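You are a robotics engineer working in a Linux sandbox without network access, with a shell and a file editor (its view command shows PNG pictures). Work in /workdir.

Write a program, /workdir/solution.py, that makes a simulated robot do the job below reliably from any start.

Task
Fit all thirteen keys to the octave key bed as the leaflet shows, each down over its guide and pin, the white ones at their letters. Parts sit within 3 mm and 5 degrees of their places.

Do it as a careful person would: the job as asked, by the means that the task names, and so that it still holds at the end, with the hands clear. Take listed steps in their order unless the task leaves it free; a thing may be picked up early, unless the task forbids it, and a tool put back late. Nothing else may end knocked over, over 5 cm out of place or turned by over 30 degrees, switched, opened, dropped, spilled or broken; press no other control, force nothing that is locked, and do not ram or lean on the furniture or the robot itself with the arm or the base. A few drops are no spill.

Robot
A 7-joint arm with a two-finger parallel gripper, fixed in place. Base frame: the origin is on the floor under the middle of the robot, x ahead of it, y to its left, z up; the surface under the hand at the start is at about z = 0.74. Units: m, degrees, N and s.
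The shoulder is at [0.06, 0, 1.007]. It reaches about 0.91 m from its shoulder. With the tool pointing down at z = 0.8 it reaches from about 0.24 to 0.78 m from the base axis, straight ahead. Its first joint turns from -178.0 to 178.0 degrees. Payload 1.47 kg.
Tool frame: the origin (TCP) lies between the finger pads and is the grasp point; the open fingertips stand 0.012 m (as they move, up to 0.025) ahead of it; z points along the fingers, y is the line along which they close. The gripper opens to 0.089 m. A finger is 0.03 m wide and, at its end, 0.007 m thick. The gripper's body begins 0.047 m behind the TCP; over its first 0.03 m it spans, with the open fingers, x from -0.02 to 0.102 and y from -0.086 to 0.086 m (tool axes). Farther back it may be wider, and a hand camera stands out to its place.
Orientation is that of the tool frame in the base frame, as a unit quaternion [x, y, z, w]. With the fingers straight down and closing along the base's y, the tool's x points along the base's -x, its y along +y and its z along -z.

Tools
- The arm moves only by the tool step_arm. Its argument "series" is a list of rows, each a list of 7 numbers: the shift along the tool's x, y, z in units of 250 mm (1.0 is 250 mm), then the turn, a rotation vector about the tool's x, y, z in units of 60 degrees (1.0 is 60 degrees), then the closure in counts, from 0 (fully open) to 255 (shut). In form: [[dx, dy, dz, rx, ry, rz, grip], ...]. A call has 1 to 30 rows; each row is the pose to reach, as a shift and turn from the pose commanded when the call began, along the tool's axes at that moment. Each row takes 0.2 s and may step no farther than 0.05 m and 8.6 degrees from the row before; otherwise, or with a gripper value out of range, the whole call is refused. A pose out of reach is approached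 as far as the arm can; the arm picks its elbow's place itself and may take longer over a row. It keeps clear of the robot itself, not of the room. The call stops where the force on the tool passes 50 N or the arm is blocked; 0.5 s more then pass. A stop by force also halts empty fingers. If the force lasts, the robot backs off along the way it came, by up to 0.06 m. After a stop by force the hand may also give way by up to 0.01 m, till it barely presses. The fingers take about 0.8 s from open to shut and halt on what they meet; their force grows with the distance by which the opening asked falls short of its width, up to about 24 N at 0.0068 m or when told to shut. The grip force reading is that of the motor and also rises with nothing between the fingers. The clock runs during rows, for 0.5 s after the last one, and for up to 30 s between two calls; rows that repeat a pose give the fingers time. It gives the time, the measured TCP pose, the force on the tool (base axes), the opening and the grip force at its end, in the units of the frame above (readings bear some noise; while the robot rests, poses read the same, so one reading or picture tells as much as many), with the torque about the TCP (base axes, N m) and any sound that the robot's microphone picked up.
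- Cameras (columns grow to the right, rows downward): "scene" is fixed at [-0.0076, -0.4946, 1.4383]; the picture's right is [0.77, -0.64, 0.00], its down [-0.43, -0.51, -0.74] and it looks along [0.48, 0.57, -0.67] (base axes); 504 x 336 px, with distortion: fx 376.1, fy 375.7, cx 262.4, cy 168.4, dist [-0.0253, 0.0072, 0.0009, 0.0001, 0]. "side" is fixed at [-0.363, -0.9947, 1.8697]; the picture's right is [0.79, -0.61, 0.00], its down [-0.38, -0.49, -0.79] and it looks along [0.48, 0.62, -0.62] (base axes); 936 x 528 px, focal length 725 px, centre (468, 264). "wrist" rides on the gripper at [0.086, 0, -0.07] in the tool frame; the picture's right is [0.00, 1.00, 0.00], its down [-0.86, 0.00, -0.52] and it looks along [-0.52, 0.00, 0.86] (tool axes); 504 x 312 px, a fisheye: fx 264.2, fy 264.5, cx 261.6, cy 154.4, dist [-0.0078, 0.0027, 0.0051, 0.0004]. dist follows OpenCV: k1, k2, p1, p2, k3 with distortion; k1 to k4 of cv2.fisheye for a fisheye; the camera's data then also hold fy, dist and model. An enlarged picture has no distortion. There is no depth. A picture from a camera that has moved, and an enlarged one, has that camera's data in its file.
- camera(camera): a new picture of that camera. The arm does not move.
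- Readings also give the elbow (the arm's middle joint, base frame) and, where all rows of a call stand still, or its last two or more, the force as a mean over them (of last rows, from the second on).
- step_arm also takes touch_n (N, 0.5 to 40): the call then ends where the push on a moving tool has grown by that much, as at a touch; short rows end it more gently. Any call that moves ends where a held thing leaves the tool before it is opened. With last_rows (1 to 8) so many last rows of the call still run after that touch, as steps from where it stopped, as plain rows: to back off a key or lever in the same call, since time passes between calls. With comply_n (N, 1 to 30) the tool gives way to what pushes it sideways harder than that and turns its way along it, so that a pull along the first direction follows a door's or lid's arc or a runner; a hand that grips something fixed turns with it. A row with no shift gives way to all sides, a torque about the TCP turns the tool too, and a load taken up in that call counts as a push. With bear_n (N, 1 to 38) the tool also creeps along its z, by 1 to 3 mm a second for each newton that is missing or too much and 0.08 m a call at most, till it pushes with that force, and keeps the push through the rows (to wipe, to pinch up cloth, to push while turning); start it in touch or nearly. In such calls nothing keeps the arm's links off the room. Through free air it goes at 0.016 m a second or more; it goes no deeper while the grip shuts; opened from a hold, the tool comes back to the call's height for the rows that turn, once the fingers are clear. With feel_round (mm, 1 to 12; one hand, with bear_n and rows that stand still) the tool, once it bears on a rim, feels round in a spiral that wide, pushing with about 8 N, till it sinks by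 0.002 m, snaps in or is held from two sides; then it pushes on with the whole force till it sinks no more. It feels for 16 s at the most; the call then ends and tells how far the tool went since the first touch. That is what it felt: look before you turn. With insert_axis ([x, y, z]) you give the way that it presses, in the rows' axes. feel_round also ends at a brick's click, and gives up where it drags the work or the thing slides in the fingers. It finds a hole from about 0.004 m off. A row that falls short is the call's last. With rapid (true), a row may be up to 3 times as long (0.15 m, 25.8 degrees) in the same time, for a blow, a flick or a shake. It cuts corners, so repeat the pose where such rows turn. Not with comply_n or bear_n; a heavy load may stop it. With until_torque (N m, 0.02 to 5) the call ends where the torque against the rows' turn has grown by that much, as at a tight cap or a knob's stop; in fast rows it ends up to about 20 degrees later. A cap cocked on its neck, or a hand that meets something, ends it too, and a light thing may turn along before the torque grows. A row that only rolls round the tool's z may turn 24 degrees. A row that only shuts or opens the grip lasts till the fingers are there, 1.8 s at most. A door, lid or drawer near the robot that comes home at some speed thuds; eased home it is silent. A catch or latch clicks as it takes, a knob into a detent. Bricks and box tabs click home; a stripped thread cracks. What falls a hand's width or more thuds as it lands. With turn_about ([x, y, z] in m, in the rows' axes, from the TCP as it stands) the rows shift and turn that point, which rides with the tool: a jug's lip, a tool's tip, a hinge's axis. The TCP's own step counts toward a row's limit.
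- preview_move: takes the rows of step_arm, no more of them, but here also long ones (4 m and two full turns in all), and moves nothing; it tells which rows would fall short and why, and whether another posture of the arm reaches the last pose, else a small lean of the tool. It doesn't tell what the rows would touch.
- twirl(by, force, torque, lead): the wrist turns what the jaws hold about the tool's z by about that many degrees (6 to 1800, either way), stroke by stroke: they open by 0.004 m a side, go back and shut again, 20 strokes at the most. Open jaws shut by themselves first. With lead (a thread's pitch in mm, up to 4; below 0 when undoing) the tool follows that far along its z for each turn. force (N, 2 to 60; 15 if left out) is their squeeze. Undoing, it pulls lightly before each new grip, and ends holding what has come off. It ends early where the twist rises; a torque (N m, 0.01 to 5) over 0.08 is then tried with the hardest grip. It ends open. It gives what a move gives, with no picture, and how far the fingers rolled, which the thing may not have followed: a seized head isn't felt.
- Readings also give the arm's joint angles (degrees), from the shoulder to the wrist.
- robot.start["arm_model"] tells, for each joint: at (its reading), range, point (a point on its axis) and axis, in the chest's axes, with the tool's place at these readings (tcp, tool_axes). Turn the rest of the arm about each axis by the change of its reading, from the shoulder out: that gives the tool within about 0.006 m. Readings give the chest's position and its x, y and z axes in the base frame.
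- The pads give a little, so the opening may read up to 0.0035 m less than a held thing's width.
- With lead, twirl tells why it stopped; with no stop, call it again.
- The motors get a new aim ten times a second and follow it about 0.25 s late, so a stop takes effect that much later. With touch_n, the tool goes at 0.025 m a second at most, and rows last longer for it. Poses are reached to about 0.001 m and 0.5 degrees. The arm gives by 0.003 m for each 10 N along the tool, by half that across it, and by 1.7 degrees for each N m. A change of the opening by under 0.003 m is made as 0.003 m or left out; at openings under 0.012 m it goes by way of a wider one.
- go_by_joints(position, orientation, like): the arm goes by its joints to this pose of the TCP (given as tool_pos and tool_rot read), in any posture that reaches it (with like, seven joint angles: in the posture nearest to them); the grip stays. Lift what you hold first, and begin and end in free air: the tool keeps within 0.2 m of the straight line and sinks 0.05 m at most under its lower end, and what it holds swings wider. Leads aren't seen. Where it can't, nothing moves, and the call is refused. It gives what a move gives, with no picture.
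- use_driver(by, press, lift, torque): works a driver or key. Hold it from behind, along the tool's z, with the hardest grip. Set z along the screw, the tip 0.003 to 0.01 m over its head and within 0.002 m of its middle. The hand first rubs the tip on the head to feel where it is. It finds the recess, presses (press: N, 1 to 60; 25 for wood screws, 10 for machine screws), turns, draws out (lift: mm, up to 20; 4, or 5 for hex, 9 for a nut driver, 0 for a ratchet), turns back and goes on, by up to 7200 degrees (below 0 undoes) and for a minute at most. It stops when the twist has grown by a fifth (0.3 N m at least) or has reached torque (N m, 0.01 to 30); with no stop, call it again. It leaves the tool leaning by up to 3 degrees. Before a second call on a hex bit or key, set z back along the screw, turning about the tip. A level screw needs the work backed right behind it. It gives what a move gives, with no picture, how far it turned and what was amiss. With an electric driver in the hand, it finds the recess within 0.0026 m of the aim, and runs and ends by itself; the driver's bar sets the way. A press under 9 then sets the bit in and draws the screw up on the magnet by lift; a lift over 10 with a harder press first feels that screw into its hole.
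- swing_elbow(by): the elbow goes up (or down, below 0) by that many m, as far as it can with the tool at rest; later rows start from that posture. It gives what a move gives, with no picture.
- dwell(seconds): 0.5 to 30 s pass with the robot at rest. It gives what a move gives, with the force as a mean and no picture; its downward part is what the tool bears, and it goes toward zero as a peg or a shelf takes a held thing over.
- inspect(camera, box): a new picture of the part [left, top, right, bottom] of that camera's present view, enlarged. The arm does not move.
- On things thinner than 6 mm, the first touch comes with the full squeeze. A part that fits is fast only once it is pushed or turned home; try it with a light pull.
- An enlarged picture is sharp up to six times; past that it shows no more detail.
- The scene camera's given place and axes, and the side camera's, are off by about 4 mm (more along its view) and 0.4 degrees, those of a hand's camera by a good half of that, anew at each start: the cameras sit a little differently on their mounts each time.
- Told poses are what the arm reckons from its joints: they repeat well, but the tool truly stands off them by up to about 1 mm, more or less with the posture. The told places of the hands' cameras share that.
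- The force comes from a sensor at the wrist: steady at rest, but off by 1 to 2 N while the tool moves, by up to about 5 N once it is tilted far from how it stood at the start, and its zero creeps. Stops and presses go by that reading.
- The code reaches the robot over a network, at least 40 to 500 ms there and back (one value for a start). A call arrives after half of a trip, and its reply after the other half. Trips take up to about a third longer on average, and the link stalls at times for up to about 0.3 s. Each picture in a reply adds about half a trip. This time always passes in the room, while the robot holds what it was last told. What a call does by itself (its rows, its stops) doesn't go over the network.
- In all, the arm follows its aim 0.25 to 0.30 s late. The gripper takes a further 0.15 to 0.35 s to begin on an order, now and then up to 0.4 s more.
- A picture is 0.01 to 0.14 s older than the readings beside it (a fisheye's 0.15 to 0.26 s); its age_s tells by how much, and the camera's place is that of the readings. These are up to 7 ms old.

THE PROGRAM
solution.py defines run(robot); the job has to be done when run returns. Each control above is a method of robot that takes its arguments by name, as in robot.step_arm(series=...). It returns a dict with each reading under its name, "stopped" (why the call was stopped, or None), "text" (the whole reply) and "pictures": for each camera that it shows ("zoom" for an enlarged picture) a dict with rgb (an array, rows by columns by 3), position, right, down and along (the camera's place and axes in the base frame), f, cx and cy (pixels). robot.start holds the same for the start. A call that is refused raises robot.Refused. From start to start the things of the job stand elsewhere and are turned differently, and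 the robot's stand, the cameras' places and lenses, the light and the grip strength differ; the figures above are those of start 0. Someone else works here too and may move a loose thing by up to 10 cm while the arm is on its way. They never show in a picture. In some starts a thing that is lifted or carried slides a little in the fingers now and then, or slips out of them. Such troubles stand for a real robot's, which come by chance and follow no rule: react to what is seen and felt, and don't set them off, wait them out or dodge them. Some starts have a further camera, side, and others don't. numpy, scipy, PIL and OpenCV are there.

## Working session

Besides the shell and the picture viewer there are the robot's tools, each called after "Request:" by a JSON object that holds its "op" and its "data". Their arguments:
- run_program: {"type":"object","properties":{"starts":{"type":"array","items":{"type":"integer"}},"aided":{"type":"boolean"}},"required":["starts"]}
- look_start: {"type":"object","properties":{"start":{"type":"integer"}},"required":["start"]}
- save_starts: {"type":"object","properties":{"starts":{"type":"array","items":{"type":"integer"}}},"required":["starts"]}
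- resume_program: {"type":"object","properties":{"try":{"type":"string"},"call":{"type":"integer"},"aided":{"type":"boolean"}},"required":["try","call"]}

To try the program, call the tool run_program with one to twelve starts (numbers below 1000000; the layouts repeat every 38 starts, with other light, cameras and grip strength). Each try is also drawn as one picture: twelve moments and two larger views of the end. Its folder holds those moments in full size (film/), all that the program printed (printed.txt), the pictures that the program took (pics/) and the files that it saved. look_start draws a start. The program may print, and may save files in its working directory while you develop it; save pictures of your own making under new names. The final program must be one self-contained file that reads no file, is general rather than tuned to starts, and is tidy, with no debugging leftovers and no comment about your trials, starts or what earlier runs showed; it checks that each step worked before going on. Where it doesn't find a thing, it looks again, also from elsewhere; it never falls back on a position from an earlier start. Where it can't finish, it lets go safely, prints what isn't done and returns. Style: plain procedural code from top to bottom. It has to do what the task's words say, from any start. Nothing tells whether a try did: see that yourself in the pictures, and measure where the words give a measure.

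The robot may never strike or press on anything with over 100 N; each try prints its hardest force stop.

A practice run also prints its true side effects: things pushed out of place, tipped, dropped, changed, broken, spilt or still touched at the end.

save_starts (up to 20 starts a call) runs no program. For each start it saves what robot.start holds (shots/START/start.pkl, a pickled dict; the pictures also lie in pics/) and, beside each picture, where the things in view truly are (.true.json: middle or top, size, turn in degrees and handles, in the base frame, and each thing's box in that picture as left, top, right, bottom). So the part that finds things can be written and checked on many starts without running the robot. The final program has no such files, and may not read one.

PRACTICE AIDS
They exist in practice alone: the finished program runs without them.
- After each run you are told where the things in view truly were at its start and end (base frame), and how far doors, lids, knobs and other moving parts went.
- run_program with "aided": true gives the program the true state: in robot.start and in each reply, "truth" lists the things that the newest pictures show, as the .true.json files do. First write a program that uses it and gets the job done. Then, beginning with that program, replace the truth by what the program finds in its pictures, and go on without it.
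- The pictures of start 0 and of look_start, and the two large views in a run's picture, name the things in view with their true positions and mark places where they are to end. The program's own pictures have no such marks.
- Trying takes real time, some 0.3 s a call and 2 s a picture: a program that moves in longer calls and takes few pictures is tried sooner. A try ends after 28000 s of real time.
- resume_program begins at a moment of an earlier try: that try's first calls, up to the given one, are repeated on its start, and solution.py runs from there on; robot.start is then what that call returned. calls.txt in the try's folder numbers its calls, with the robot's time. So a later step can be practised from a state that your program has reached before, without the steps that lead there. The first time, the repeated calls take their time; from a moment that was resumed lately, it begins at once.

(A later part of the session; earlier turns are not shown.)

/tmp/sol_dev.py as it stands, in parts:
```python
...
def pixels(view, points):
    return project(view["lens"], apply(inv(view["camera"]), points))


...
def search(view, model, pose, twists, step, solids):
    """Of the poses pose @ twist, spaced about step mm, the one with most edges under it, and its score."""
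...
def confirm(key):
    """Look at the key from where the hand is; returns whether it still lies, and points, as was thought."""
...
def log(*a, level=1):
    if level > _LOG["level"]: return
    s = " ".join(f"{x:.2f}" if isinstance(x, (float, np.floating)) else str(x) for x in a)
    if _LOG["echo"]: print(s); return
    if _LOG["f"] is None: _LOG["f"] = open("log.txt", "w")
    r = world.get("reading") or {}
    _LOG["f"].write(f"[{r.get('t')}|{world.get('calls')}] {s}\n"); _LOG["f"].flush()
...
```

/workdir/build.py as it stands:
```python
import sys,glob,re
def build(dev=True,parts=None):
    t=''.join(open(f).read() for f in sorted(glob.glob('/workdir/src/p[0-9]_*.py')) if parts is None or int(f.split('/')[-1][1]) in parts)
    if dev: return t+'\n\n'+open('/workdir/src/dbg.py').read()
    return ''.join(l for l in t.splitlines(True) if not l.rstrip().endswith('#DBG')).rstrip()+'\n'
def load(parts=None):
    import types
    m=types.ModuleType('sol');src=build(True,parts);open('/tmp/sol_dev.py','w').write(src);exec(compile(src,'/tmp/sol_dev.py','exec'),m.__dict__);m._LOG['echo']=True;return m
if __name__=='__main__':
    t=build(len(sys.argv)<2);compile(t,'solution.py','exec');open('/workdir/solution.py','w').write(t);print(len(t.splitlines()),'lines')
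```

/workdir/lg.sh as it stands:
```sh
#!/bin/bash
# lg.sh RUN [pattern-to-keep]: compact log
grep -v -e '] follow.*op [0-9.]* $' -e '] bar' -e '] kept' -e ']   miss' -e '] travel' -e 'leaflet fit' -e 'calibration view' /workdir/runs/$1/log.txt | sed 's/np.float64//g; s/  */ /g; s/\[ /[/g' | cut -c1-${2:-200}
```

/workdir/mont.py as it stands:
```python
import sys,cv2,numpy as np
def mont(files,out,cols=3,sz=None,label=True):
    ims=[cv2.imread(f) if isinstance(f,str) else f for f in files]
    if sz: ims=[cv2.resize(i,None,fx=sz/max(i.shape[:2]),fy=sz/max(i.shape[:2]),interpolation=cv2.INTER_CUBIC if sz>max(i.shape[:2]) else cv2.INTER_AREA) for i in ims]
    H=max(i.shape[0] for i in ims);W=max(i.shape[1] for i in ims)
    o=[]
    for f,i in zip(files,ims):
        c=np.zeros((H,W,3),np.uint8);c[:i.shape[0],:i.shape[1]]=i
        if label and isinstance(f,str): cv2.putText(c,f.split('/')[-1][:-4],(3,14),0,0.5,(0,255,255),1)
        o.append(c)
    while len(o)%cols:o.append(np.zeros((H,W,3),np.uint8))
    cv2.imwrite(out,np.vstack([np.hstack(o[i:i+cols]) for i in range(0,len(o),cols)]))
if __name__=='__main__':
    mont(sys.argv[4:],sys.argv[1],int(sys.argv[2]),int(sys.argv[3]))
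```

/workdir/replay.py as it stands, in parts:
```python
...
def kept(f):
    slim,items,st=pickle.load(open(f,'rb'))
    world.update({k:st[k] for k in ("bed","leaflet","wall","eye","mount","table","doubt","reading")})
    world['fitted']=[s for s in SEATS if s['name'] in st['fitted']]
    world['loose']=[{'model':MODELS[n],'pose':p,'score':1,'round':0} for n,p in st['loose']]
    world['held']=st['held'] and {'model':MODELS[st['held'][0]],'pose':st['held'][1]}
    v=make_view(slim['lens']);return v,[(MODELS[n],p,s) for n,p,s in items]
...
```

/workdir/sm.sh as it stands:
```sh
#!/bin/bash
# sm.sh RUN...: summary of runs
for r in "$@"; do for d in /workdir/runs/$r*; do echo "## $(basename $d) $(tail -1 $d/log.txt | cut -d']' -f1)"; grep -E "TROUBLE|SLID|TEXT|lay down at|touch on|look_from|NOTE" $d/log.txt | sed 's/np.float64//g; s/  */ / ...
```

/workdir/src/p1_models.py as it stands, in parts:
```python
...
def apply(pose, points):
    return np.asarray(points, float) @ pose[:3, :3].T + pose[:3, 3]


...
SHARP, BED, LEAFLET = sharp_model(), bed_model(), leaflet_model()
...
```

Request:
{"op": "run_program", "data": {"starts": [1,3,4,7,8,9]}}

```text
start 1: the program ran to its end; ended at 754 s after 403 calls; force stops 0; side effects: none; picture: runs/014_start1/film.png
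truly, at the start (base frame, m): octave key bed middle [0.326, 0.422, 0.762], turned -52.0 degrees; low c note key middle [0.375, 0.235, 0.75], turned -49.0 degrees; d note key middle [0.121, 0.441, 0.75], turned -46.0 degrees; e note key middle [0.511, 0.384, 0.75], turned -45.0 degrees; f note key middle [0.444, 0.121, 0.75], turned 152.0 degrees; g note key middle [0.269, 0.628, 0.75], turned 135.0 degrees; a note key middle [0.558, 0.264, 0.75], turned 137.0 degrees; b note key middle [0.067, 0.638, 0.75], turned -37.0 degrees; high c note key middle [0.187, 0.764, 0.75], turned 68.0 degrees; sharp key middle [0.145, 0.644, 0.755], turned -52.0 degrees; sharp key middle [0.068, 0.517, 0.755], turned 137.0 degrees; sharp key middle [0.525, 0.33, 0.755], turned -47.0 degrees; sharp key middle [0.687, 0.337, 0.755], turned -77.0 degrees; sharp key middle [0.416, 0.206, 0.755], turned 147.0 degrees; key module leaflet middle [0.58, 0.637, 0.873], turned -46.0 degrees
truly, at the end (base frame, m): octave key bed middle [0.326, 0.422, 0.762], turned -52.0 degrees; low c note key middle [0.264, 0.48, 0.77], turned -53.0 degrees; d note key middle [0.279, 0.461, 0.77], turned -53.0 degrees; e note key middle [0.293, 0.442, 0.77], turned -52.0 degrees; f note key middle [0.308, 0.424, 0.77], turned -52.0 degrees; g note key middle [0.322, 0.404, 0.77], turned -53.0 degrees; a note key middle [0.336, 0.386, 0.77], turned -52.0 degrees; b note key middle [0.351, 0.367, 0.77], turned -52.0 degrees; high c note key middle [0.187, 0.764, 0.75], turned 68.0 degrees; sharp key middle [0.307, 0.464, 0.775], turned -52.0 degrees; sharp key middle [0.349, 0.411, 0.775], turned -52.0 degrees; sharp key middle [0.333, 0.432, 0.775], turned -52.0 degrees; sharp key middle [0.366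, 0.389, 0.775], turned -53.0 degrees; sharp key middle [0.29, 0.487, 0.775], turned -52.0 degrees; key module leaflet middle [0.58, 0.637, 0.873], turned -46.0 degrees
truly, parts that move: notebook cover turns from 0 (shut) to 178 (open) degrees: -0 at the start, -0 to -0 on the way, -0 at the end
not fitted: high C

start 3: the program ran to its end; ended at 968 s after 520 calls; force stops 0; side effects: oct a1 is still touched; picture: runs/014_start3/film.png
truly, at the start (base frame, m): octave key bed middle [0.311, 0.434, 0.762], turned -47.0 degrees; low c note key middle [0.341, 0.249, 0.75], turned -46.0 degrees; d note key middle [0.123, 0.47, 0.75], turned -38.0 degrees; e note key middle [0.474, 0.358, 0.75], turned -32.0 degrees; f note key middle [0.462, 0.139, 0.75], turned -28.0 degrees; g note key middle [0.278, 0.635, 0.75], turned -37.0 degrees; a note key middle [0.58, 0.301, 0.75], turned -42.0 degrees; b note key middle [0.039, 0.618, 0.75], turned 179.0 degrees; high c note key middle [0.175, 0.743, 0.75], turned -53.0 degrees; sharp key middle [0.21, 0.661, 0.755], turned -57.0 degrees; sharp key middle [0.105, 0.551, 0.755], turned -42.0 degrees; sharp key middle [0.586, 0.387, 0.755], turned -39.0 degrees; sharp key middle [0.629, 0.239, 0.755], turned -57.0 degrees; sharp key middle [0.409, 0.222, 0.755], turned -27.0 degrees
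truly, at the end (base frame, m): octave key bed middle [0.312, 0.434, 0.762], turned -47.0 degrees; low c note key middle [0.245, 0.485, 0.77], turned -47.0 degrees; d note key middle [0.261, 0.468, 0.77], turned -47.0 degrees; e note key middle [0.277, 0.451, 0.77], turned -47.0 degrees; f note key middle [0.294, 0.433, 0.77], turned -47.0 degrees; g note key middle [0.31, 0.416, 0.77], turned -47.0 degrees; a note key middle [0.324, 0.394, 0.888], turned -47.0 degrees; b note key middle [0.039, 0.618, 0.75], turned 179.0 degrees; high c note key middle [0.175, 0.743, 0.75], turned -53.0 degrees; sharp key middle [0.27, 0.496, 0.775], turned -47.0 degrees; sharp key middle [0.336, 0.425, 0.775], turned -47.0 degrees; sharp key middle [0.289, 0.475, 0.775], turned -47.0 degrees; sharp key middle [0.359, 0.411, 0.786], turned 134.0 degrees; sharp key middle [0.317, 0.444, 0.775], turned -47.0 degrees; key module leaflet middle [0.481, 0.747, 0.873], turned -54.0 degrees
truly, parts that move: notebook cover turns from 0 (shut) to 178 (open) degrees: -0 at the start, -0 to -0 on the way, -0 at the end
not fitted: A

start 4: the program ran to its end; ended at 1109 s after 484 calls; force stops 0; side effects: none; picture: runs/014_start4/film.png
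truly, at the start (base frame, m): octave key bed middle [0.415, 0.412, 0.762], turned -51.0 degrees; low c note key middle [0.351, 0.134, 0.75], turned -136.0 degrees; d note key middle [0.237, 0.289, 0.75], turned 58.0 degrees; e note key middle [0.541, 0.292, 0.75], turned -61.0 degrees; f note key middle [0.549, 0.107, 0.75], turned -14.0 degrees; g note key middle [0.288, 0.504, 0.75], turned -44.0 degrees; a note key middle [0.65, 0.269, 0.75], turned -45.0 degrees; b note key middle [0.083, 0.486, 0.75], turned -42.0 degrees; high c note key middle [0.23, 0.657, 0.75], turned -12.0 degrees; sharp key middle [0.276, 0.546, 0.755], turned -42.0 degrees; sharp key middle [0.146, 0.416, 0.755], turned -71.0 degrees; sharp key middle [0.593, 0.264, 0.755], turned -46.0 degrees; sharp key middle [0.669, 0.216, 0.755], turned -29.0 degrees; sharp key middle [0.427, 0.189, 0.755], turned -46.0 degrees
truly, at the end (base frame, m): octave key bed middle [0.415, 0.412, 0.762], turned -51.0 degrees; low c note key middle [0.352, 0.468, 0.77], turned -51.0 degrees; d note key middle [0.367, 0.449, 0.77], turned -51.0 degrees; e note key middle [0.505, 0.291, 0.749], turned 26.0 degrees; f note key middle [0.549, 0.107, 0.75], turned -14.0 degrees; g note key middle [0.288, 0.504, 0.75], turned -44.0 degrees; a note key middle [0.65, 0.269, 0.75], turned -45.0 degrees; b note key middle [0.083, 0.486, 0.75], turned -42.0 degrees; high c note key middle [0.23, 0.657, 0.75], turned -12.0 degrees; sharp key middle [0.395, 0.454, 0.775], turned -51.0 degrees; sharp key middle [0.377, 0.476, 0.775], turned -51.0 degrees; sharp key middle [0.455, 0.38, 0.775], turned -51.0 degrees; sharp key middle [0.421, 0.422, 0.775], turned -51.0 degrees; sharp key middle [0.438, 0.401, 0.775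], turned -51.0 degrees
truly, parts that move: notebook cover turns from 0 (shut) to 178 (open) degrees: -0 at the start, -0 to -0 on the way, -0 at the end
not fitted: E

start 7: the program ran to its end; ended at 740 s after 391 calls; force stops 0; side effects: none; picture: runs/014_start7/film.png
truly, at the start (base frame, m): octave key bed middle [0.339, 0.405, 0.762], turned -41.0 degrees; low c note key middle [0.395, 0.21, 0.75], turned -36.0 degrees; d note key middle [0.162, 0.446, 0.75], turned -46.0 degrees; e note key middle [0.514, 0.355, 0.75], turned 135.0 degrees; f note key middle [0.551, 0.149, 0.75], turned 20.0 degrees; g note key middle [0.282, 0.579, 0.75], turned -42.0 degrees; a note key middle [0.628, 0.275, 0.75], turned -45.0 degrees; b note key middle [0.026, 0.481, 0.75], turned 55.0 degrees; high c note key middle [0.211, 0.709, 0.75], turned -28.0 degrees; sharp key middle [0.269, 0.659, 0.755], turned -57.0 degrees; sharp key middle [0.133, 0.552, 0.755], turned 103.0 degrees; sharp key middle [0.567, 0.307, 0.755], turned 175.0 degrees; sharp key middle [0.715, 0.261, 0.755], turned 157.0 degrees; sharp key middle [0.441, 0.176, 0.755], turned -44.0 degrees
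truly, at the end (base frame, m): octave key bed middle [0.339, 0.405, 0.762], turned -41.0 degrees; low c note key middle [0.268, 0.449, 0.77], turned -41.0 degrees; d note key middle [0.286, 0.433, 0.77], turned -41.0 degrees; e note key middle [0.303, 0.418, 0.77], turned -41.0 degrees; f note key middle [0.321, 0.403, 0.77], turned -41.0 degrees; g note key middle [0.339, 0.387, 0.77], turned -41.0 degrees; a note key middle [0.356, 0.372, 0.77], turned -41.0 degrees; b note key middle [0.374, 0.356, 0.77], turned -41.0 degrees; high c note key middle [0.392, 0.341, 0.77], turned -41.0 degrees; sharp key middle [0.313, 0.443, 0.775], turned -41.0 degrees; sharp key middle [0.291, 0.462, 0.775], turned -41.0 degrees; sharp key middle [0.384, 0.38, 0.775], turned -41.0 degrees; sharp key middle [0.344, 0.416, 0.775], turned -41.0 degrees; sharp key middle [0.364, 0.398, 0.775], turned -41.0 degrees; key module leaflet middle [0.547, 0.633, 0.873], turned -49.0 degrees
truly, parts that move: notebook cover turns from 0 (shut) to 178 (open) degrees: -0 at the start, -0 to -0 on the way, -0 at the end

start 8: the program ran to its end; ended at 996 s after 463 calls; force stops 0; side effects: none; picture: runs/014_start8/film.png
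truly, at the start (base frame, m): octave key bed middle [0.355, 0.482, 0.762], turned 130.0 degrees; low c note key middle [0.288, 0.28, 0.75], turned 72.0 degrees; d note key middle [0.096, 0.464, 0.75], turned -47.0 degrees; e note key middle [0.456, 0.352, 0.75], turned -44.0 degrees; f note key middle [0.48, 0.118, 0.75], turned 157.0 degrees; g note key middle [0.253, 0.632, 0.75], turned -44.0 degrees; a note key middle [0.606, 0.333, 0.75], turned -41.0 degrees; b note key middle [0.032, 0.61, 0.75], turned 111.0 degrees; high c note key middle [0.181, 0.728, 0.75], turned -48.0 degrees; sharp key middle [0.18, 0.638, 0.755], turned -32.0 degrees; sharp key middle [0.053, 0.484, 0.755], turned -42.0 degrees; sharp key middle [0.511, 0.326, 0.755], turned -71.0 degrees; sharp key middle [0.628, 0.25, 0.755], turned -69.0 degrees; sharp key middle [0.38, 0.209, 0.755], turned -27.0 degrees
truly, at the end (base frame, m): octave key bed middle [0.355, 0.482, 0.762], turned 130.0 degrees; low c note key middle [0.419, 0.428, 0.77], turned 130.0 degrees; d note key middle [0.404, 0.446, 0.77], turned 130.0 degrees; e note key middle [0.397, 0.443, 0.801], turned 54.0 degrees; f note key middle [0.48, 0.118, 0.75], turned 157.0 degrees; g note key middle [0.253, 0.632, 0.75], turned -44.0 degrees; a note key middle [0.606, 0.333, 0.75], turned -41.0 degrees; b note key middle [0.032, 0.61, 0.75], turned 111.0 degrees; high c note key middle [0.181, 0.728, 0.75], turned -48.0 degrees; sharp key middle [0.314, 0.513, 0.775], turned 130.0 degrees; sharp key middle [0.331, 0.493, 0.775], turned 130.0 degrees; sharp key middle [0.376, 0.44, 0.775], turned 130.0 degrees; sharp key middle [0.348, 0.472, 0.775], turned 130.0 degrees; sharp key middle [0.394, 0.418, 0.775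], turned 130.0 degrees
truly, parts that move: notebook cover turns from 0 (shut) to 178 (open) degrees: -0 at the start, -0 to -0 on the way, -0 at the end
not fitted: E

start 9: the program ran to its end; ended at 262 s after 149 calls; force stops 0; side effects: oct sharp1 is still touched; picture: runs/014_start9/film.png
truly, at the start (base frame, m): octave key bed middle [0.377, 0.47, 0.762], turned 134.0 degrees; low c note key middle [0.38, 0.247, 0.75], turned -36.0 degrees; d note key middle [0.16, 0.519, 0.75], turned -39.0 degrees; e note key middle [0.532, 0.41, 0.75], turned -56.0 degrees; f note key middle [0.542, 0.211, 0.75], turned -43.0 degrees; g note key middle [0.295, 0.654, 0.75], turned -48.0 degrees; a note key middle [0.648, 0.374, 0.75], turned -62.0 degrees; b note key middle [0.105, 0.607, 0.75], turned 132.0 degrees; high c note key middle [0.214, 0.802, 0.75], turned -71.0 degrees; sharp key middle [0.268, 0.749, 0.755], turned -51.0 degrees; sharp key middle [0.165, 0.592, 0.755], turned -47.0 degrees; sharp key middle [0.571, 0.38, 0.755], turned -43.0 degrees; sharp key middle [0.672, 0.288, 0.755], turned 122.0 degrees; sharp key middle [0.417, 0.196, 0.755], turned -60.0 degrees
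truly, at the end (base frame, m): octave key bed middle [0.377, 0.47, 0.762], turned 134.0 degrees; low c note key middle [0.38, 0.247, 0.75], turned -36.0 degrees; d note key middle [0.16, 0.519, 0.75], turned -39.0 degrees; e note key middle [0.532, 0.41, 0.75], turned -56.0 degrees; f note key middle [0.542, 0.211, 0.75], turned -43.0 degrees; g note key middle [0.295, 0.654, 0.75], turned -48.0 degrees; a note key middle [0.648, 0.374, 0.75], turned -62.0 degrees; b note key middle [0.105, 0.607, 0.75], turned 132.0 degrees; high c note key middle [0.214, 0.802, 0.75], turned -71.0 degrees; sharp key middle [0.268, 0.749, 0.755], turned -51.0 degrees; sharp key middle [0.44, 0.265, 0.91], turned -55.0 degrees; sharp key middle [0.401, 0.43, 0.775], turned 134.0 degrees; sharp key middle [0.672, 0.288, 0.755], turned 122.0 degrees; sharp key middle [0.42, 0.41, 0.775], turned 133.0 degrees; key module leaflet middle [0.577, 0.689, 0.873], turned -45.0 degrees
truly, parts that move: notebook cover turns from 0 (shut) to 178 (open) degrees: -0 at the start, -0 to -0 on the way, -0 at the end
not fitted: F sharp
```

```bash
cd /workdir; sed -i 's/SLID|//' sm.sh; N=16 W=110 ./sm.sh 014
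```

```text
## 014_start1 [753.8|403
[648.2|357] TROUBLE high C the fingers did not close on the key
[668.7|366] TROUBLE high C the fingers did not close on the key
[689.4|375] TROUBLE high C the fingers did not close on the key
[710.0|384] TROUBLE high C the fingers did not close on the key
[730.4|393] TROUBLE high C the fingers did not close on the key
[752.2|402] TROUBLE high C the fingers did not close on the key
## 014_start3 [967.6|520
[85.7|37] TROUBLE C sharp the key is not where it was
[293.0|149] TROUBLE A sharp the key is not where it was
[313.3|156] TROUBLE A sharp the key is not where it was
[394.6|194] TROUBLE low C the fingers did not close on the key
[673.9|352] TROUBLE A the key sits badly in the fingers
[673.9|352] lay down at [411.67 314.45 739.98 0. 0. -48.2 ]
[735.2|387] TROUBLE A the key sits badly in the fingers
[735.2|387] lay down at [411.67 314.45 739.98 0. 0. -48.2 ]
[792.3|420] TROUBLE A the key sits badly in the fingers
[792.3|420] lay down at [411.67 314.45 739.98 0. 0. -48.2 ]
[849.8|453] TROUBLE A the key sits badly in the fingers
[849.8|453] lay down at [411.67 314.45 739.98 0. 0. -48.2 ]
[907.6|486] TROUBLE A the key sits badly in the fingers
[907.6|486] lay down at [411.67 314.45 739.98 0. 0. -48.2 ]
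[964.8|519] TROUBLE A the key sits badly in the fingers
## 014_start4 [1108.7|484
[410.1|216] TROUBLE E the key slipped out of the fingers
[471.5|241] TEXT {'out of reach, approached as far as the arm can': "row 14 (row 14: the arm would meet the ro
[487.8|248] TEXT {'out of reach, approached as far as the arm can': 'row 9 (row 9: joint 1 at its end (1 is at
[487.8|248] look_from the arm did not get where it was sent
[532.9|265] TEXT {'out of reach, approached as far as the arm can': "row 14 (row 14: the arm would meet the ro
[549.0|272] TEXT {'out of reach, approached as far as the arm can': 'row 9 (row 9: joint 1 at its end (1 is at
[549.0|272] look_from the arm did not get where it was sent
[595.3|289] TEXT {'out of reach, approached as far as the arm can': "row 14 (row 14: the arm would meet the ro
[597.8|291] TROUBLE E the key was not found
[611.7|296] TEXT {'out of reach, approached as far as the arm can': 'row 9 (row 9: joint 1 at its end (1 is at
[611.7|296] look_from the arm did not get where it was sent
[657.9|313] TEXT {'out of reach, approached as far as the arm can': "row 14 (row 14: the arm would meet the ro
[674.9|320] TEXT {'out of reach, approached as far as the arm can': 'row 9 (row 9: joint 1 at its end (1 is at
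[674.9|320] look_from the arm did not get where it was sent
[722.1|337] TEXT {'out of reach, approached as far as the arm can': "row 14 (row 14: the arm would meet the ro
[724.6|339] TROUBLE E the key was not found
## 014_start7 [739.5|391
[90.3|39] TROUBLE C sharp the key is not where it was
## 014_start8 [995.6|463
[428.9|223] TROUBLE E the key slipped out of the fingers
[488.5|248] TEXT {'out of reach, approached as far as the arm can': "row 16 (row 16: the arm would meet the ro
[488.5|248] look_from the arm did not get where it was sent
[499.4|253] TEXT {'out of reach, approached as far as the arm can': 'row 7 (row 7: joint 1 at its end (1 is at
[499.4|253] look_from the arm did not get where it was sent
[500.5|254] TEXT {'out of reach, approached as far as the arm can': 'row 1 (row 1: joint 1 at its end (1 is at
[500.5|254] look_from the arm did not get where it was sent
[538.3|269] TEXT {'out of reach, approached as far as the arm can': "row 16 (row 16: the arm would meet the ro
[538.3|269] look_from the arm did not get where it was sent
[549.2|274] TEXT {'out of reach, approached as far as the arm can': 'row 7 (row 7: joint 1 at its end (1 is at
[549.2|274] look_from the arm did not get where it was sent
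[550.2|275] TEXT {'out of reach, approached as far as the arm can': 'row 1 (row 1: joint 1 at its end (1 is at
[550.2|275] look_from the arm did not get where it was sent
[588.2|290] TEXT {'out of reach, approached as far as the arm can': "row 16 (row 16: the arm would meet the ro
[588.2|290] look_from the arm did not get where it was sent
[588.2|290] TROUBLE E the key was not found
## 014_start9 [262.2|149
[134.6|71] TROUBLE D sharp the key sits badly in the fingers
[134.6|71] lay down at [496.84 310.55 738.87 0. 0. -54.59]
[149.2|77] TROUBLE D sharp something lies where the key was to be laid
[149.2|77] lay down at [476.84 290.55 738.87 0. 0. -55.12]
[155.3|82] TROUBLE D sharp something lies where the key was to be laid
[155.3|82] lay down at [476.84 290.55 738.87 0. 0. -55.12]
[223.2|122] TROUBLE F sharp the key sits badly in the fingers
[223.2|122] lay down at [496.84 310.55 738.87 0. 0. -54.59]
[238.4|128] TROUBLE F sharp something lies where the key was to be laid
[238.4|128] lay down at [496.84 310.55 738.87 0. 0. -54.59]
[243.8|133] TROUBLE F sharp something lies where the key was to be laid
[243.8|133] lay down at [476.84 290.55 738.87 0. 0. -55.12]
[250.3|138] TROUBLE F sharp something lies where the key was to be laid
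[250.3|138] lay down at [476.84 290.55 738.87 0. 0. -55.12]
[255.4|143] TROUBLE F sharp something lies where the key was to be laid
[255.4|143] lay down at [476.84 290.55 738.87 0. 0. -55.12]
```

```bash
cd /workdir; ./lg.sh 014_start1 200 | sed -n '/===== high C$/,$p' | head -6; echo; ./lg.sh 014_start3 150 | sed -n '/===== A sharp$/,/===== low C/p' | cut -c1-140| grep -v -e "key 4[0-9]" | head -30; echo;  ./lg.sh 014_start9 200 | sed -n '/===== D sharp$/,$p' | head -14; for r in 4 8; do grep -B3 -m1 "held thing left" runs/014_start$r/log.txt | sed 's/  */ /g' | cut -c1-220; done
```

```text
[632.3|350] ===== high C
[632.3|350] grip high C 26.80 [-6.12 -48. 36.14 119.84 119.84 14.71] 35.29
[637.7|352] confirm high C [0.95] [-0.46 -0.24 -0.33 0.02 0.02 -0.08]
[644.7|355] gripped 24.40 22.60 27.40 [0.77 -0.37 -0.02 -0.18 -0.02 -0.38]
[648.2|357] TROUBLE high C the fingers did not close on the key
[652.5|359] keys [('high C', 0.98, 188, 765, 68)]

[285.7|147] ===== A sharp
[285.7|147] grip sharp 0.00 [-0. -18. 38.17 127.28 127.28 0. ] 21.50
[293.0|149] confirm sharp [0.45, 0.46] [-1.03 -9.24 -0.28 0.02 0. 0.32]
[293.0|149] TROUBLE A sharp the key is not where it was
[302.1|152] keys [('A', 0.92, 580, 301, -42), ('E', 0.96, 474, 359, -33), ('sharp', 0.68, 628, 239, -58), ('sharp', 0.62, 618, 233, 122)]
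[302.1|152] grip sharp 0.00 [-0. -18. 38.17 127.28 127.28 0. ] 21.50
[306.4|154] confirm sharp [0.62, 0.71] [0.57 -3.44 0.11 0. 0. -179.68]
[306.4|154] grip sharp 0.00 [-0. -18. 38.17 127.28 127.28 0. ] 21.50
[313.3|156] confirm sharp [0.39] [-0.46 0.12 0.29 -0.01 0. 0.31]
[313.3|156] TROUBLE A sharp the key is not where it was
[322.4|159] keys [('A', 0.96, 580, 301, -42), ('E', 0.94, 473, 359, -33), ('sharp', 0.61, 628, 239, 122), ('sharp', 0.63, 618, 233, 122)]
[322.4|159] grip sharp 0.00 [-0. -18. 38.17 127.28 127.28 0. ] 21.50
[332.2|162] confirm sharp [0.63, 0.56] [-0.94 -9.01 -0.58 0.02 0. 0.13]
[339.5|165] gripped 11.50 11.50 27.90 [-0.1 -0.22 0.06 -0. -0.01 -0.02]
[349.6|169] in hand sharp 0.51 89 [-0.33 0.17 -0. -0. -0.01 -0.14] free 0.48 [-0.03 -0.43 0.03 -0.85 0.01 -0.07]
[349.6|169] SLID [0.48, 0.57, 0.63, 0.57, 0.52, 0.55, 0.55, 0.46, 0.57, 0.54, 0.54, 0.54, 0.48, 0.62, 0.61, 0.51, 0.48, 0.51, 0.49] [-0.21 -
[349.6|169] bed from here 0.88 194 [-0.41 0.24 0.41 0. 0.02 -0.08] aim [0.05 -0.2 -0.21 -0.06 0.04 0.15]
[352.7|171] in hand sharp 0.65 96 [0.13 0.01 0. -0. 0.08 0.18] free 0.68 [-0.14 0.15 1.08 -0.26 0.05 -0.15]
[352.7|171] bed from here 0.81 150 [-0.52 0.14 0.15 -0. 0.02 -0.05] aim [0.22 -0.17 0.15 0.14 0.19 -0.01]
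[355.8|172] key 50.00 [0. 0.] 0.00 is [0.58 -0.1 49.8 0.82 -0.1 50.1 ] W [0.03 0.05 -0.06 -0.01 0.01 0.01] 
[357.6|173] key 50.00 [0. 0.] 0.00 is [0.58 -0.1 49.8 0.82 -0.1 50.1 ] W [0.05 0.07 0.01 0.03 0.02 0. ] 
[359.4|174] key 50.00 [0. 0.] 0.00 is [-0.33 -0.35 49.7 -0.09 -0.35 49.99] W [0.1 -0.15 0.11 0.05 0.04 0.01] 
[368.4|179] key 38.30 [-0.01 -0.04] 0.00 is [-0.24 -0.1 38. 0. -0.1 38.29] W [-0.06 -0.04 -0.1 -0.04 -0.04 -0.01] 
[370.2|180] key 36.10 [-0.02 -0.04] 0.00 is [-0.16 -0.02 36. 0.08 -0.02 36.29] W [0.21 -0.2 -0.22 0.01 0.01 -0.01] 
[372.0|181] key 33.90 [0.02 -0.08] 0.00 is [-0.08 -0.22 33.6 0.16 -0.22 33.89] W [0.03 -0.11 -0.11 -0.01 -0.01 -0.01] 
[373.8|182] key 31.70 [0.03 -0.11] 0.00 is [-0.29 -0.15 31.5 -0.05 -0.15 31.79] W [0.04 -0.13 0.14 0.02 -0.03 -0.02] 
[375.4|183] follow 7 {'touch_n': 4} miss [0.23 -0.19 -6.79 -0.08 -0.2 -0.19] q [74.0, 17.9, -20.1, 123.0, 9.2, 41.1, 5.1] F [0.1, -0.4, 1.0]
[375.4|183] key 24.00 [0.04 -0.13] 0.00 is [-0.29 -0.01 30.6 -0.05 -0.01 30.89] W [0.26 -0.06 0.89 -0.01 -0.01 -0. ] TOUCH
[375.4|184] in hand sharp 0.67 96 [-0. 0.06 0. -0. 0.03 0.01] free 0.69 [-0.16 0.13 1.17 -0.34 0.04 -0.19]
[375.4|184] bed from here 0.87 78 [-0.33 0.11 0.04 0.01 0. -0.05] aim [0.48 -0.39 -0.01 -0.05 -0.2 -0.17]

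[113.4|62] ===== D sharp
[113.4|62] grip sharp 0.00 [-0. -18. 38.17 127.28 127.28 0. ] 21.50
[119.5|64] confirm sharp [0.69, 0.64] [0.59 -1.26 -0.36 0.03 0.01 -0.1 ]
[125.8|67] gripped 11.50 11.50 27.50 [-0.11 -0.1 0.27 -0.15 0.28 -0.06]
[134.6|71] in hand sharp 0.41 91 [-0.14 -0.44 0. 0. 0.07 0.89] free 0.45 [0.05 -1.6 0.84 -3.5 0.05 0.17]
[134.6|71] SLID [0.45, 0.41, 0.52, 0.45, 0.57, 0.42, 0.52, 0.65, 0.63, 0.36, 0.34, 0.81, 0.68, 0.34, 0.37, 0.87, 0.81, 0.81, 0.84] [0.36 -6.89 -6.17 -24.21 -0.02 -0.01]
[134.6|71] bed from here 0.83 202 [0.3 -0.33 -0.08 0.04 -0. 0.17] aim [0.18 0.07 -0.43 0.07 -0.37 0.3 ]
[134.6|71] TROUBLE D sharp the key sits badly in the fingers
[134.6|71] lay down at [496.84 310.55 738.87 0. 0. -54.59]
[144.4|74] in hand sharp 0.79 66 [0.06 0.03 0.01 0.01 0.01 0.15] free 0.80 [-0.02 -0.24 1.23 -0.02 0.01 -0.01]
[147.8|76] follow 5 {'touch_n': 2.5} miss [4.94 0.54 -9.97 -0.02 -0.42 -0.45] q [26.5, 18.7, 4.0, 139.0, -29.0, -1.8, 23.5] F [0.3, -0.3, -0.3] [-0.01, 0.04, 0.01] op 0.01 stopped in row 4: the force 
[147.8|76] laid [0.47 0.13 8.42 -0.42 -0.2 0.4 ]
[149.2|77] TROUBLE D sharp something lies where the key was to be laid
[149.2|77] lay down at [476.84 290.55 738.87 0. 0. -55.12]
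[405.8|214] follow 5 {'touch_n': 3} miss [-0.66 0.21 0.02 -0.09 0.25 0.08] q [36.6, 24.7, -5.3, 118.7, 3.7, 36.6, 0.4] F [-0.1, 0.2, 0.0] [-0.01, -0.03, 0.0] op 0.03 
[408.0|215] follow 3 {} miss [-0.57 0.25 -0.18 -0.09 0.25 0.08] q [36.6, 24.6, -5.3, 118.7, 3.7, 36.6, 0.4] F [0.0, 0.2, 0.0] [-0.01, -0.04, -0.01] op 0.02 
[408.0|215] gripped 22.60 22.60 25.70 [-0.57 0.25 -0.18 -0.09 0.25 0.08]
[410.1|216] follow 5 {} miss [-0.35 0.26 -1.08 0.07 0.05 0.08] q [36.6, 15.1, -5.5, 115.5, 2.1, 49.4, 1.5] F [0.2, 0.0, 0.2] [0.02, 0.0, -0.01] op 0.00 stopped in row 5: the held thing left the tool; the commanded pose i
[423.1|221] gripped 22.90 22.60 21.00 [-0.66 -0.33 0.5 0.02 -0.05 -0.1 ]
[424.9|222] follow 5 {} miss [-0.52 -0.33 0.1 -0.04 -0.2 -0.1 ] q [75.0, 12.0, -35.0, 123.1, 9.2, 47.6, -12.0] F [0.1, -0.8, 0.2] [0.13, 0.04, -0.01] op 0.02 
[424.9|222] travel [614.14 53.53 862.11 -0.1 0.1 166.92] 2 24
[428.9|223] follow 26 {} miss [ 36.14 -50.49 -0.04 0.19 0.12 58.51] q [61.6, 25.9, -14.1, 101.0, 7.4, 54.3, -117.3] F [-0.2, -0.3, 0.6] [0.05, -0.01, 0.0] op 0.00 stopped in row 16: the held thing left the tool; the comm
```

```bash
cd /workdir; cat > kp.sh <<'E'
#!/bin/bash
# kp.sh RUN 'call|call' : kept file stems
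grep -h "kept" /workdir/runs/$1/log.txt | grep -E "\|($2)\]" | awk -v r=$1 '{print "runs/"r"/"$3}'
E
chmod +x kp.sh; python3 mont.py /tmp/a.jpg 3 560 $(./kp.sh 014_start3 '149|154|156|162|171|152' | sed 's/$/.jpg/')
```

```text
(no output)
```

View /tmp/a.jpg

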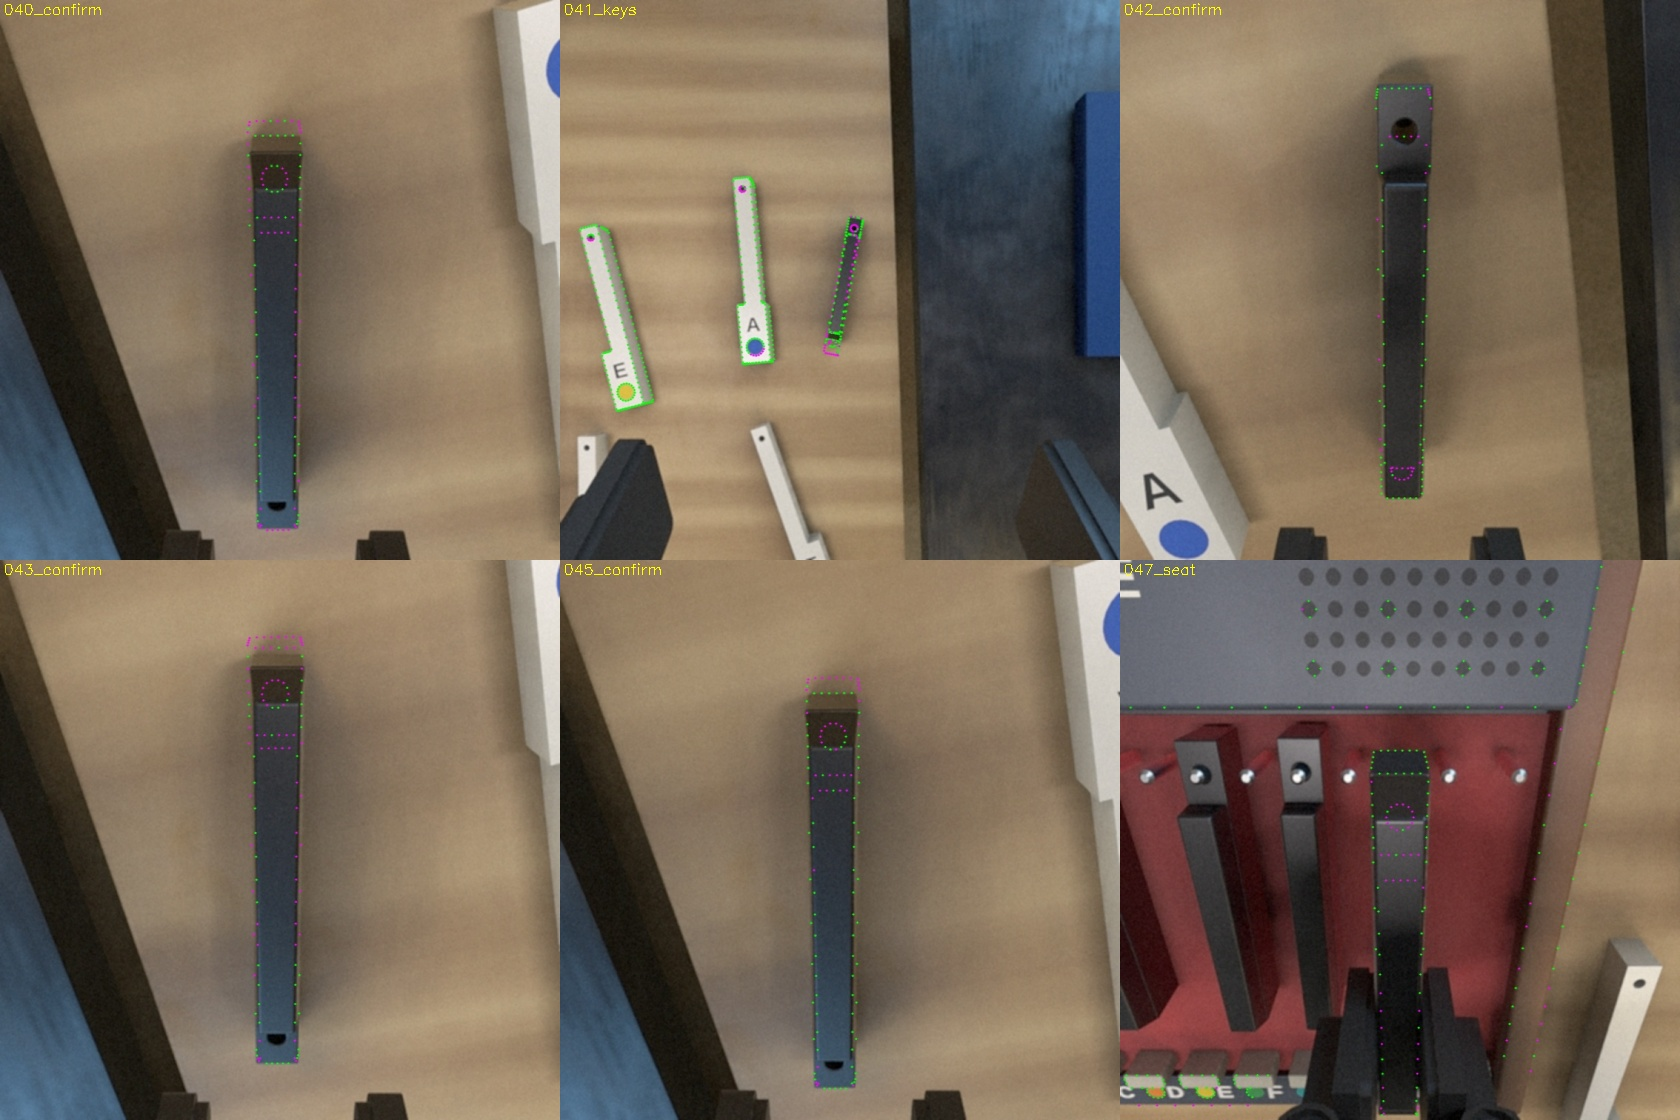

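```bash
cd /workdir; cat truths.py | head -20; cat > /tmp/x.py <<'E'
from replay import *
from truths import truth
import re
np.set_printoptions(precision=2,suppress=True,linewidth=200)
tiles=[]
for f in sorted(glob.glob('runs/01[2-4]_*/dbg/*confirm.pkl')):
    view,items=kept(f)
    if items[0][0] is not SHARP: continue
    pose=items[0][1]
    c=apply(pose,[(0,41.4,19.6)]); px=pixels(view,c)[0]
    r=45; im=np.uint8(255*(view['rgb'][:,:,::-1]/255)**.6)
    t=cv2.getRectSubPix(im,(2*r,2*r+30),(float(px[0]),float(px[1])))
    cv2.putText(t,re.search(r'start(\d+)',f)[1]+'/'+f.split('/')[-1][:3],(0,10),0,.35,(0,255,255))
    tiles.append(t)
while len(tiles)%16: tiles.append(tiles[0]*0)
cv2.imwrite('/tmp/a.png',np.vstack([np.hstack(tiles[i:i+16]) for i in range(0,len(tiles),16)]))
E
python3 - < /tmp/x.py
```

```text
import pickle, json, numpy as np
def truth(s):
    d=pickle.load(open(f'/workdir/shots/{s}/start.pkl','rb'))
    th={}
    for c in d['pictures']:
        for x in json.load(open(f'/workdir/shots/{s}/pics/000_{c}.true.json'))['things']:
            th[(x['name'],tuple(x['centre']))]=x
    return d,list(th.values())
```

View /tmp/a.png

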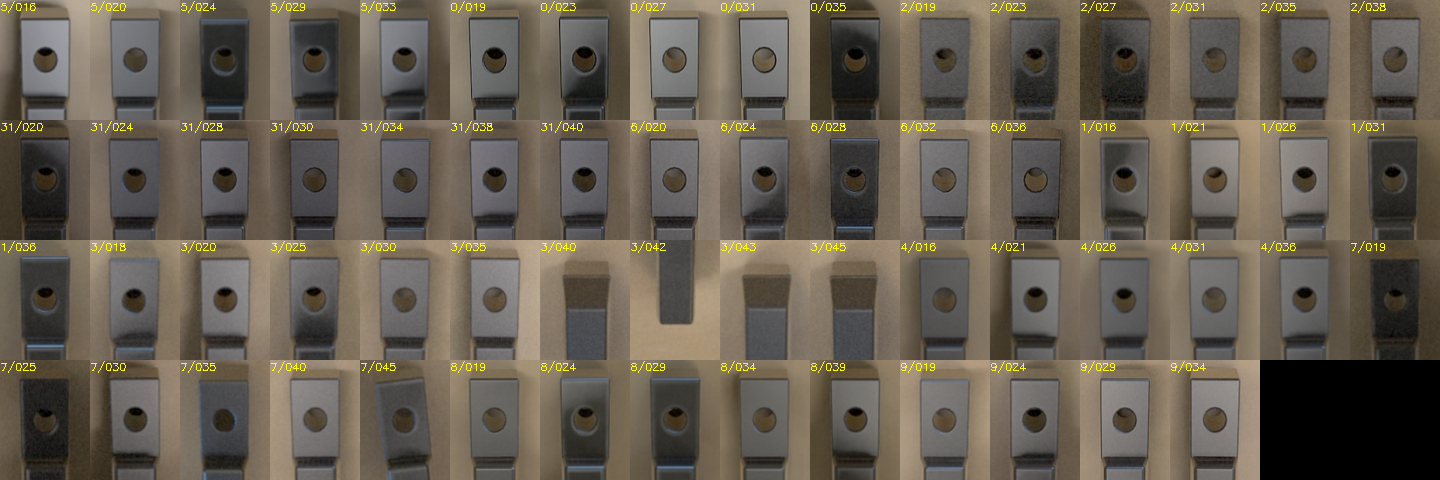

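```bash
cd /workdir; for r in 4 8; do grep -B2 "TEXT" runs/014_start$r/log.txt | head -12| sed 's/  */ /g' | cut -c1-250; done; python3 -c "
import cv2;print(cv2.__version__, cv2.createLineSegmentDetector())"; cat exp.py; python3 - <<'E'
import json
print(json.load(open('/workdir/shots/4/pics/000_scene.true.json'))['things'][2])
E
```

```text
[465.3|240] travel [ 330.28 95.82 1033.06 -25.94 -16.98 -56.79] 2 14
[471.5|241] follow 16 {} miss [ 7.19 9.15 3.57 -0.16 -0.77 -0.85] q [114.0, -40.2, -1.3, 146.4, -32.3, 68.4, 83.9] F [0.0, 0.0, 0.3] [0.0, -0.01, 0.0] op 0.09 
[471.5|241] TEXT {'out of reach, approached as far as the arm can': "row 14 (row 14: the arm would meet the robot's body; short by 0.012 m and 1.0 degrees)"}
--
[483.4|247] travel [ 679.9 68.67 1033.06 -15.34 -26.94 -29.65] 2 13
[487.8|248] follow 15 {} miss [ 36.53 178.34 23.06 -0.39 -2.14 -0.05] q [175.5, -51.8, -89.8, 92.9, -74.9, 70.2, 53.3] F [0.1, -0.2, 0.3] [0.01, 0.02, 0.02] op 0.09 
[487.8|248] TEXT {'out of reach, approached as far as the arm can': 'row 9 (row 9: joint 1 at its end (1 is at the shoulder); short by 0.027 m and 0.0 degrees)'}
--
[526.6|264] travel [ 330.28 95.82 1033.06 -25.94 -16.98 -56.79] 2 14
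[532.9|265] follow 16 {} miss [ 6.89 8.89 3.74 -0.62 -1.19 -0.94] q [112.1, -39.8, 0.2, 146.1, -31.0, 68.2, 82.7] F [0.2, 0.1, -0.1] [0.02, 0.02, 0.02] op 0.09 
[532.9|265] TEXT {'out of reach, approached as far as the arm can': "row 14 (row 14: the arm would meet the robot's body; short by 0.012 m and 1.0 degrees)"}
--
[482.9|247] travel [ 397.43 103.47 1030.89 -27.63 -14.06 -63.02] 2 16
[488.5|248] follow 18 {} miss [17.13 21.82 9.82 -0.57 -2.06 0.06] q [103.8, -25.8, 8.6, 136.4, -26.9, 62.6, 82.9] F [-0.5, -0.8, 1.4] [0.06, 0.02, 0.02] op 0.09 
[488.5|248] TEXT {'out of reach, approached as far as the arm can': "row 16 (row 16: the arm would meet the robot's body; short by 0.029 m and 2.0 degrees)"}
--
[495.9|252] travel [ 721.12 75.51 1030.89 -17.8 -25.38 -35.05] 2 13
[499.4|253] follow 15 {} miss [ 39.85 267.26 24.05 0.12 -1.95 0.14] q [175.3, -49.9, -91.5, 93.5, -72.2, 67.2, 51.8] F [-0.4, -1.3, 1.0] [0.13, 0.02, 0.05] op 0.09 
[499.4|253] TEXT {'out of reach, approached as far as the arm can': 'row 7 (row 7: joint 1 at its end (1 is at the shoulder); short by 0.034 m and 0.0 degrees)'}
--
[499.4|253] travel [ 515.71 92.05 1030.89 -24.3 -19.25 -51.6 ] 2 11
[500.5|254] follow 13 {} miss [269.23 253.28 161.65 0.12 -1.95 0.14] q [175.4, -49.6, -91.5, 93.9, -72.1, 67.2, 52.3] F [-0.1, -0.9, 1.3] [0.07, 0.08, 0.05] op 0.09 
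[500.5|254] TEXT {'out of reach, approached as far as the arm can': 'row 1 (row 1: joint 1 at its end (1 is at the shoulder); short by 0.037 m and 0.0 degrees)'}
--
4.12.0 < cv2.LineSegmentDetector 0x7f8662358c10>
import sys,glob
from build import build
open('solution.py','w').write(build()+'\n\n'+'''
def begin(robot):
    start = robot.start
    world.update(robot=robot, reading=start, lens=start["pictures"]["wrist"], closure=0, eye=np.eye(4), doubt=5.0,
                 table=740.0, bed=None, leaflet=None, wall=None, loose=[], fitted=[], held=None, lost=None,
                 ground=[], round=0, mounts=[], headroom=0.0)
    world["aim"] = tool_now()
    world["mount"] = inv(tool_now()) @ told_pose(world["lens"])
'''+open(sys.argv[1]).read())
{'name': 'd note key', 'centre': [0.237, 0.289, 0.75], 'size': [0.023, 0.15, 0.02], 'yaw': 58.0, 'tilt': 0, 'foot_top_z': [0.74, 0.76], 'box': [207, 168, 236, 195]}
```

```bash
cd /workdir; grep -E "travel|follow" runs/014_start4/log.txt | grep -E "\|(23[0-9]|24[0-9]|25[0-3])\]" | sed 's/  */ /g; s/miss \[[^]]*\]//; s/ F .*//' | cut -c1-120; echo; for r in runs/01[34]_*; do echo -n "$r: "; grep -o "q \[[^]]*\]" $r/log.txt | head -400 | tr -d 'q[],' | awk 'BEGIN{a=999;b=-999;c=999;d=-999;e=999}{if($3<a)a=$3;if($3>b)b=$3;if($1<c)c=$1;if($1>d)d=$1;if($2<e)e=$2}END{print "q3",a,b,"q1",c,d,"q2min",e}'; done
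```

```text
[439.7|230] travel [ 749.1 23.25 1033.06 8.43 -29.83 15.78] 2 14
[445.1|231] follow 16 {}  q [37.6, 37.3, -25.7, 68.3, 32.5, 50.5, -33.5]
[445.1|232] travel [ 507.84 11.63 1033.06 14.26 -27.52 27.39] 2 7
[449.4|233] follow 9 {}  q [40.4, -14.2, -31.5, 129.5, 13.6, 36.6, -40.1]
[449.4|234] travel [ 600.98 78.73 1033.06 -5.23 -30.56 -9.7 ] 2 17
[455.7|235] follow 19 {}  q [67.3, 3.7, 12.8, 113.8, -11.9, 32.6, 19.2]
[455.7|236] travel [ 569.1 48.77 1033.06 -5.25 -30.55 -9.75] 2 8
[460.2|237] follow 10 {}  q [50.1, -2.3, -0.2, 120.6, -10.6, 31.6, 18.4]
[460.2|238] travel [ 230.01 5.78 1033.06 27.68 -13.96 63.24] 2 13
[465.3|239] follow 15 {}  q [29.7, -75.1, -34.2, 155.6, -8.3, 76.9, -54.6]
[465.3|240] travel [ 330.28 95.82 1033.06 -25.94 -16.98 -56.79] 2 14
[471.5|241] follow 16 {}  q [114.0, -40.2, -1.3, 146.4, -32.3, 68.4, 83.9]
[474.0|242] follow 4 {}  q [150.2, -43.6, -25.3, 143.3, -48.3, 82.9, 101.3]
[474.0|243] travel [ 347.61 16.41 1033.06 11.92 -28.62 22.61] 2 12
[479.2|244] follow 14 {}  q [98.0, -99.9, -43.8, 148.9, -69.6, 94.6, 29.3]
[479.2|245] travel [ 608.1 25.36 1033.06 7.32 -30.12 13.67] 2 7
[483.4|246] follow 9 {}  q [138.8, -80.5, -66.6, 105.4, -88.8, 82.6, 28.6]
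[483.4|247] travel [ 679.9 68.67 1033.06 -15.34 -26.94 -29.65] 2 13
[487.8|248] follow 15 {}  q [175.5, -51.8, -89.8, 92.9, -74.9, 70.2, 53.3]
[487.8|248] travel [ 457.67 84.51 1033.06 -22.1 -21.73 -45.48] 2 10
[491.2|249] follow 12 {}  q [150.7, -26.8, -47.0, 129.2, -53.6, 65.9, 87.6]
[491.2|250] travel [ 278.11 59.29 1033.06 -10.74 -29.08 -20.27] 2 7
[495.3|251] follow 9 {}  q [122.2, -79.8, -25.7, 158.2, -55.3, 89.8, 71.1]
[495.3|252] travel [ 788.9 62.99 1023.01 -0.39 -34.11 -28.15] 2 13
[501.2|253] follow 15 {}  q [75.2, 44.1, -21.0, 60.1, 19.2, 44.2, 19.7]

runs/013_start0: q3 -45.5 124.3 q1 -119.8 39.6 q2min -67.7
runs/013_start2: q3 -61.3 20.6 q1 9.9 92.8 q2min -58.4
runs/013_start31: q3 -41.9 73.5 q1 -29.0 77.9 q2min -65.4
runs/013_start6: q3 -29.6 142.3 q1 -156.3 27.3 q2min -82.8
runs/014_start1: q3 9.3 70.7 q1 -8.6 78.0 q2min -78.2
runs/014_start3: q3 -54.1 45.5 q1 15.8 99.0 q2min -69.5
runs/014_start4: q3 -92.4 28.0 q1 5.5 175.6 q2min -100.7
runs/014_start7: q3 -123.7 58.7 q1 -0.8 153.2 q2min -66.5
runs/014_start8: q3 -92.1 52.0 q1 19.2 175.7 q2min -91.1
runs/014_start9: q3 -60.5 174.6 q1 -134.3 122.7 q2min -63.4
```

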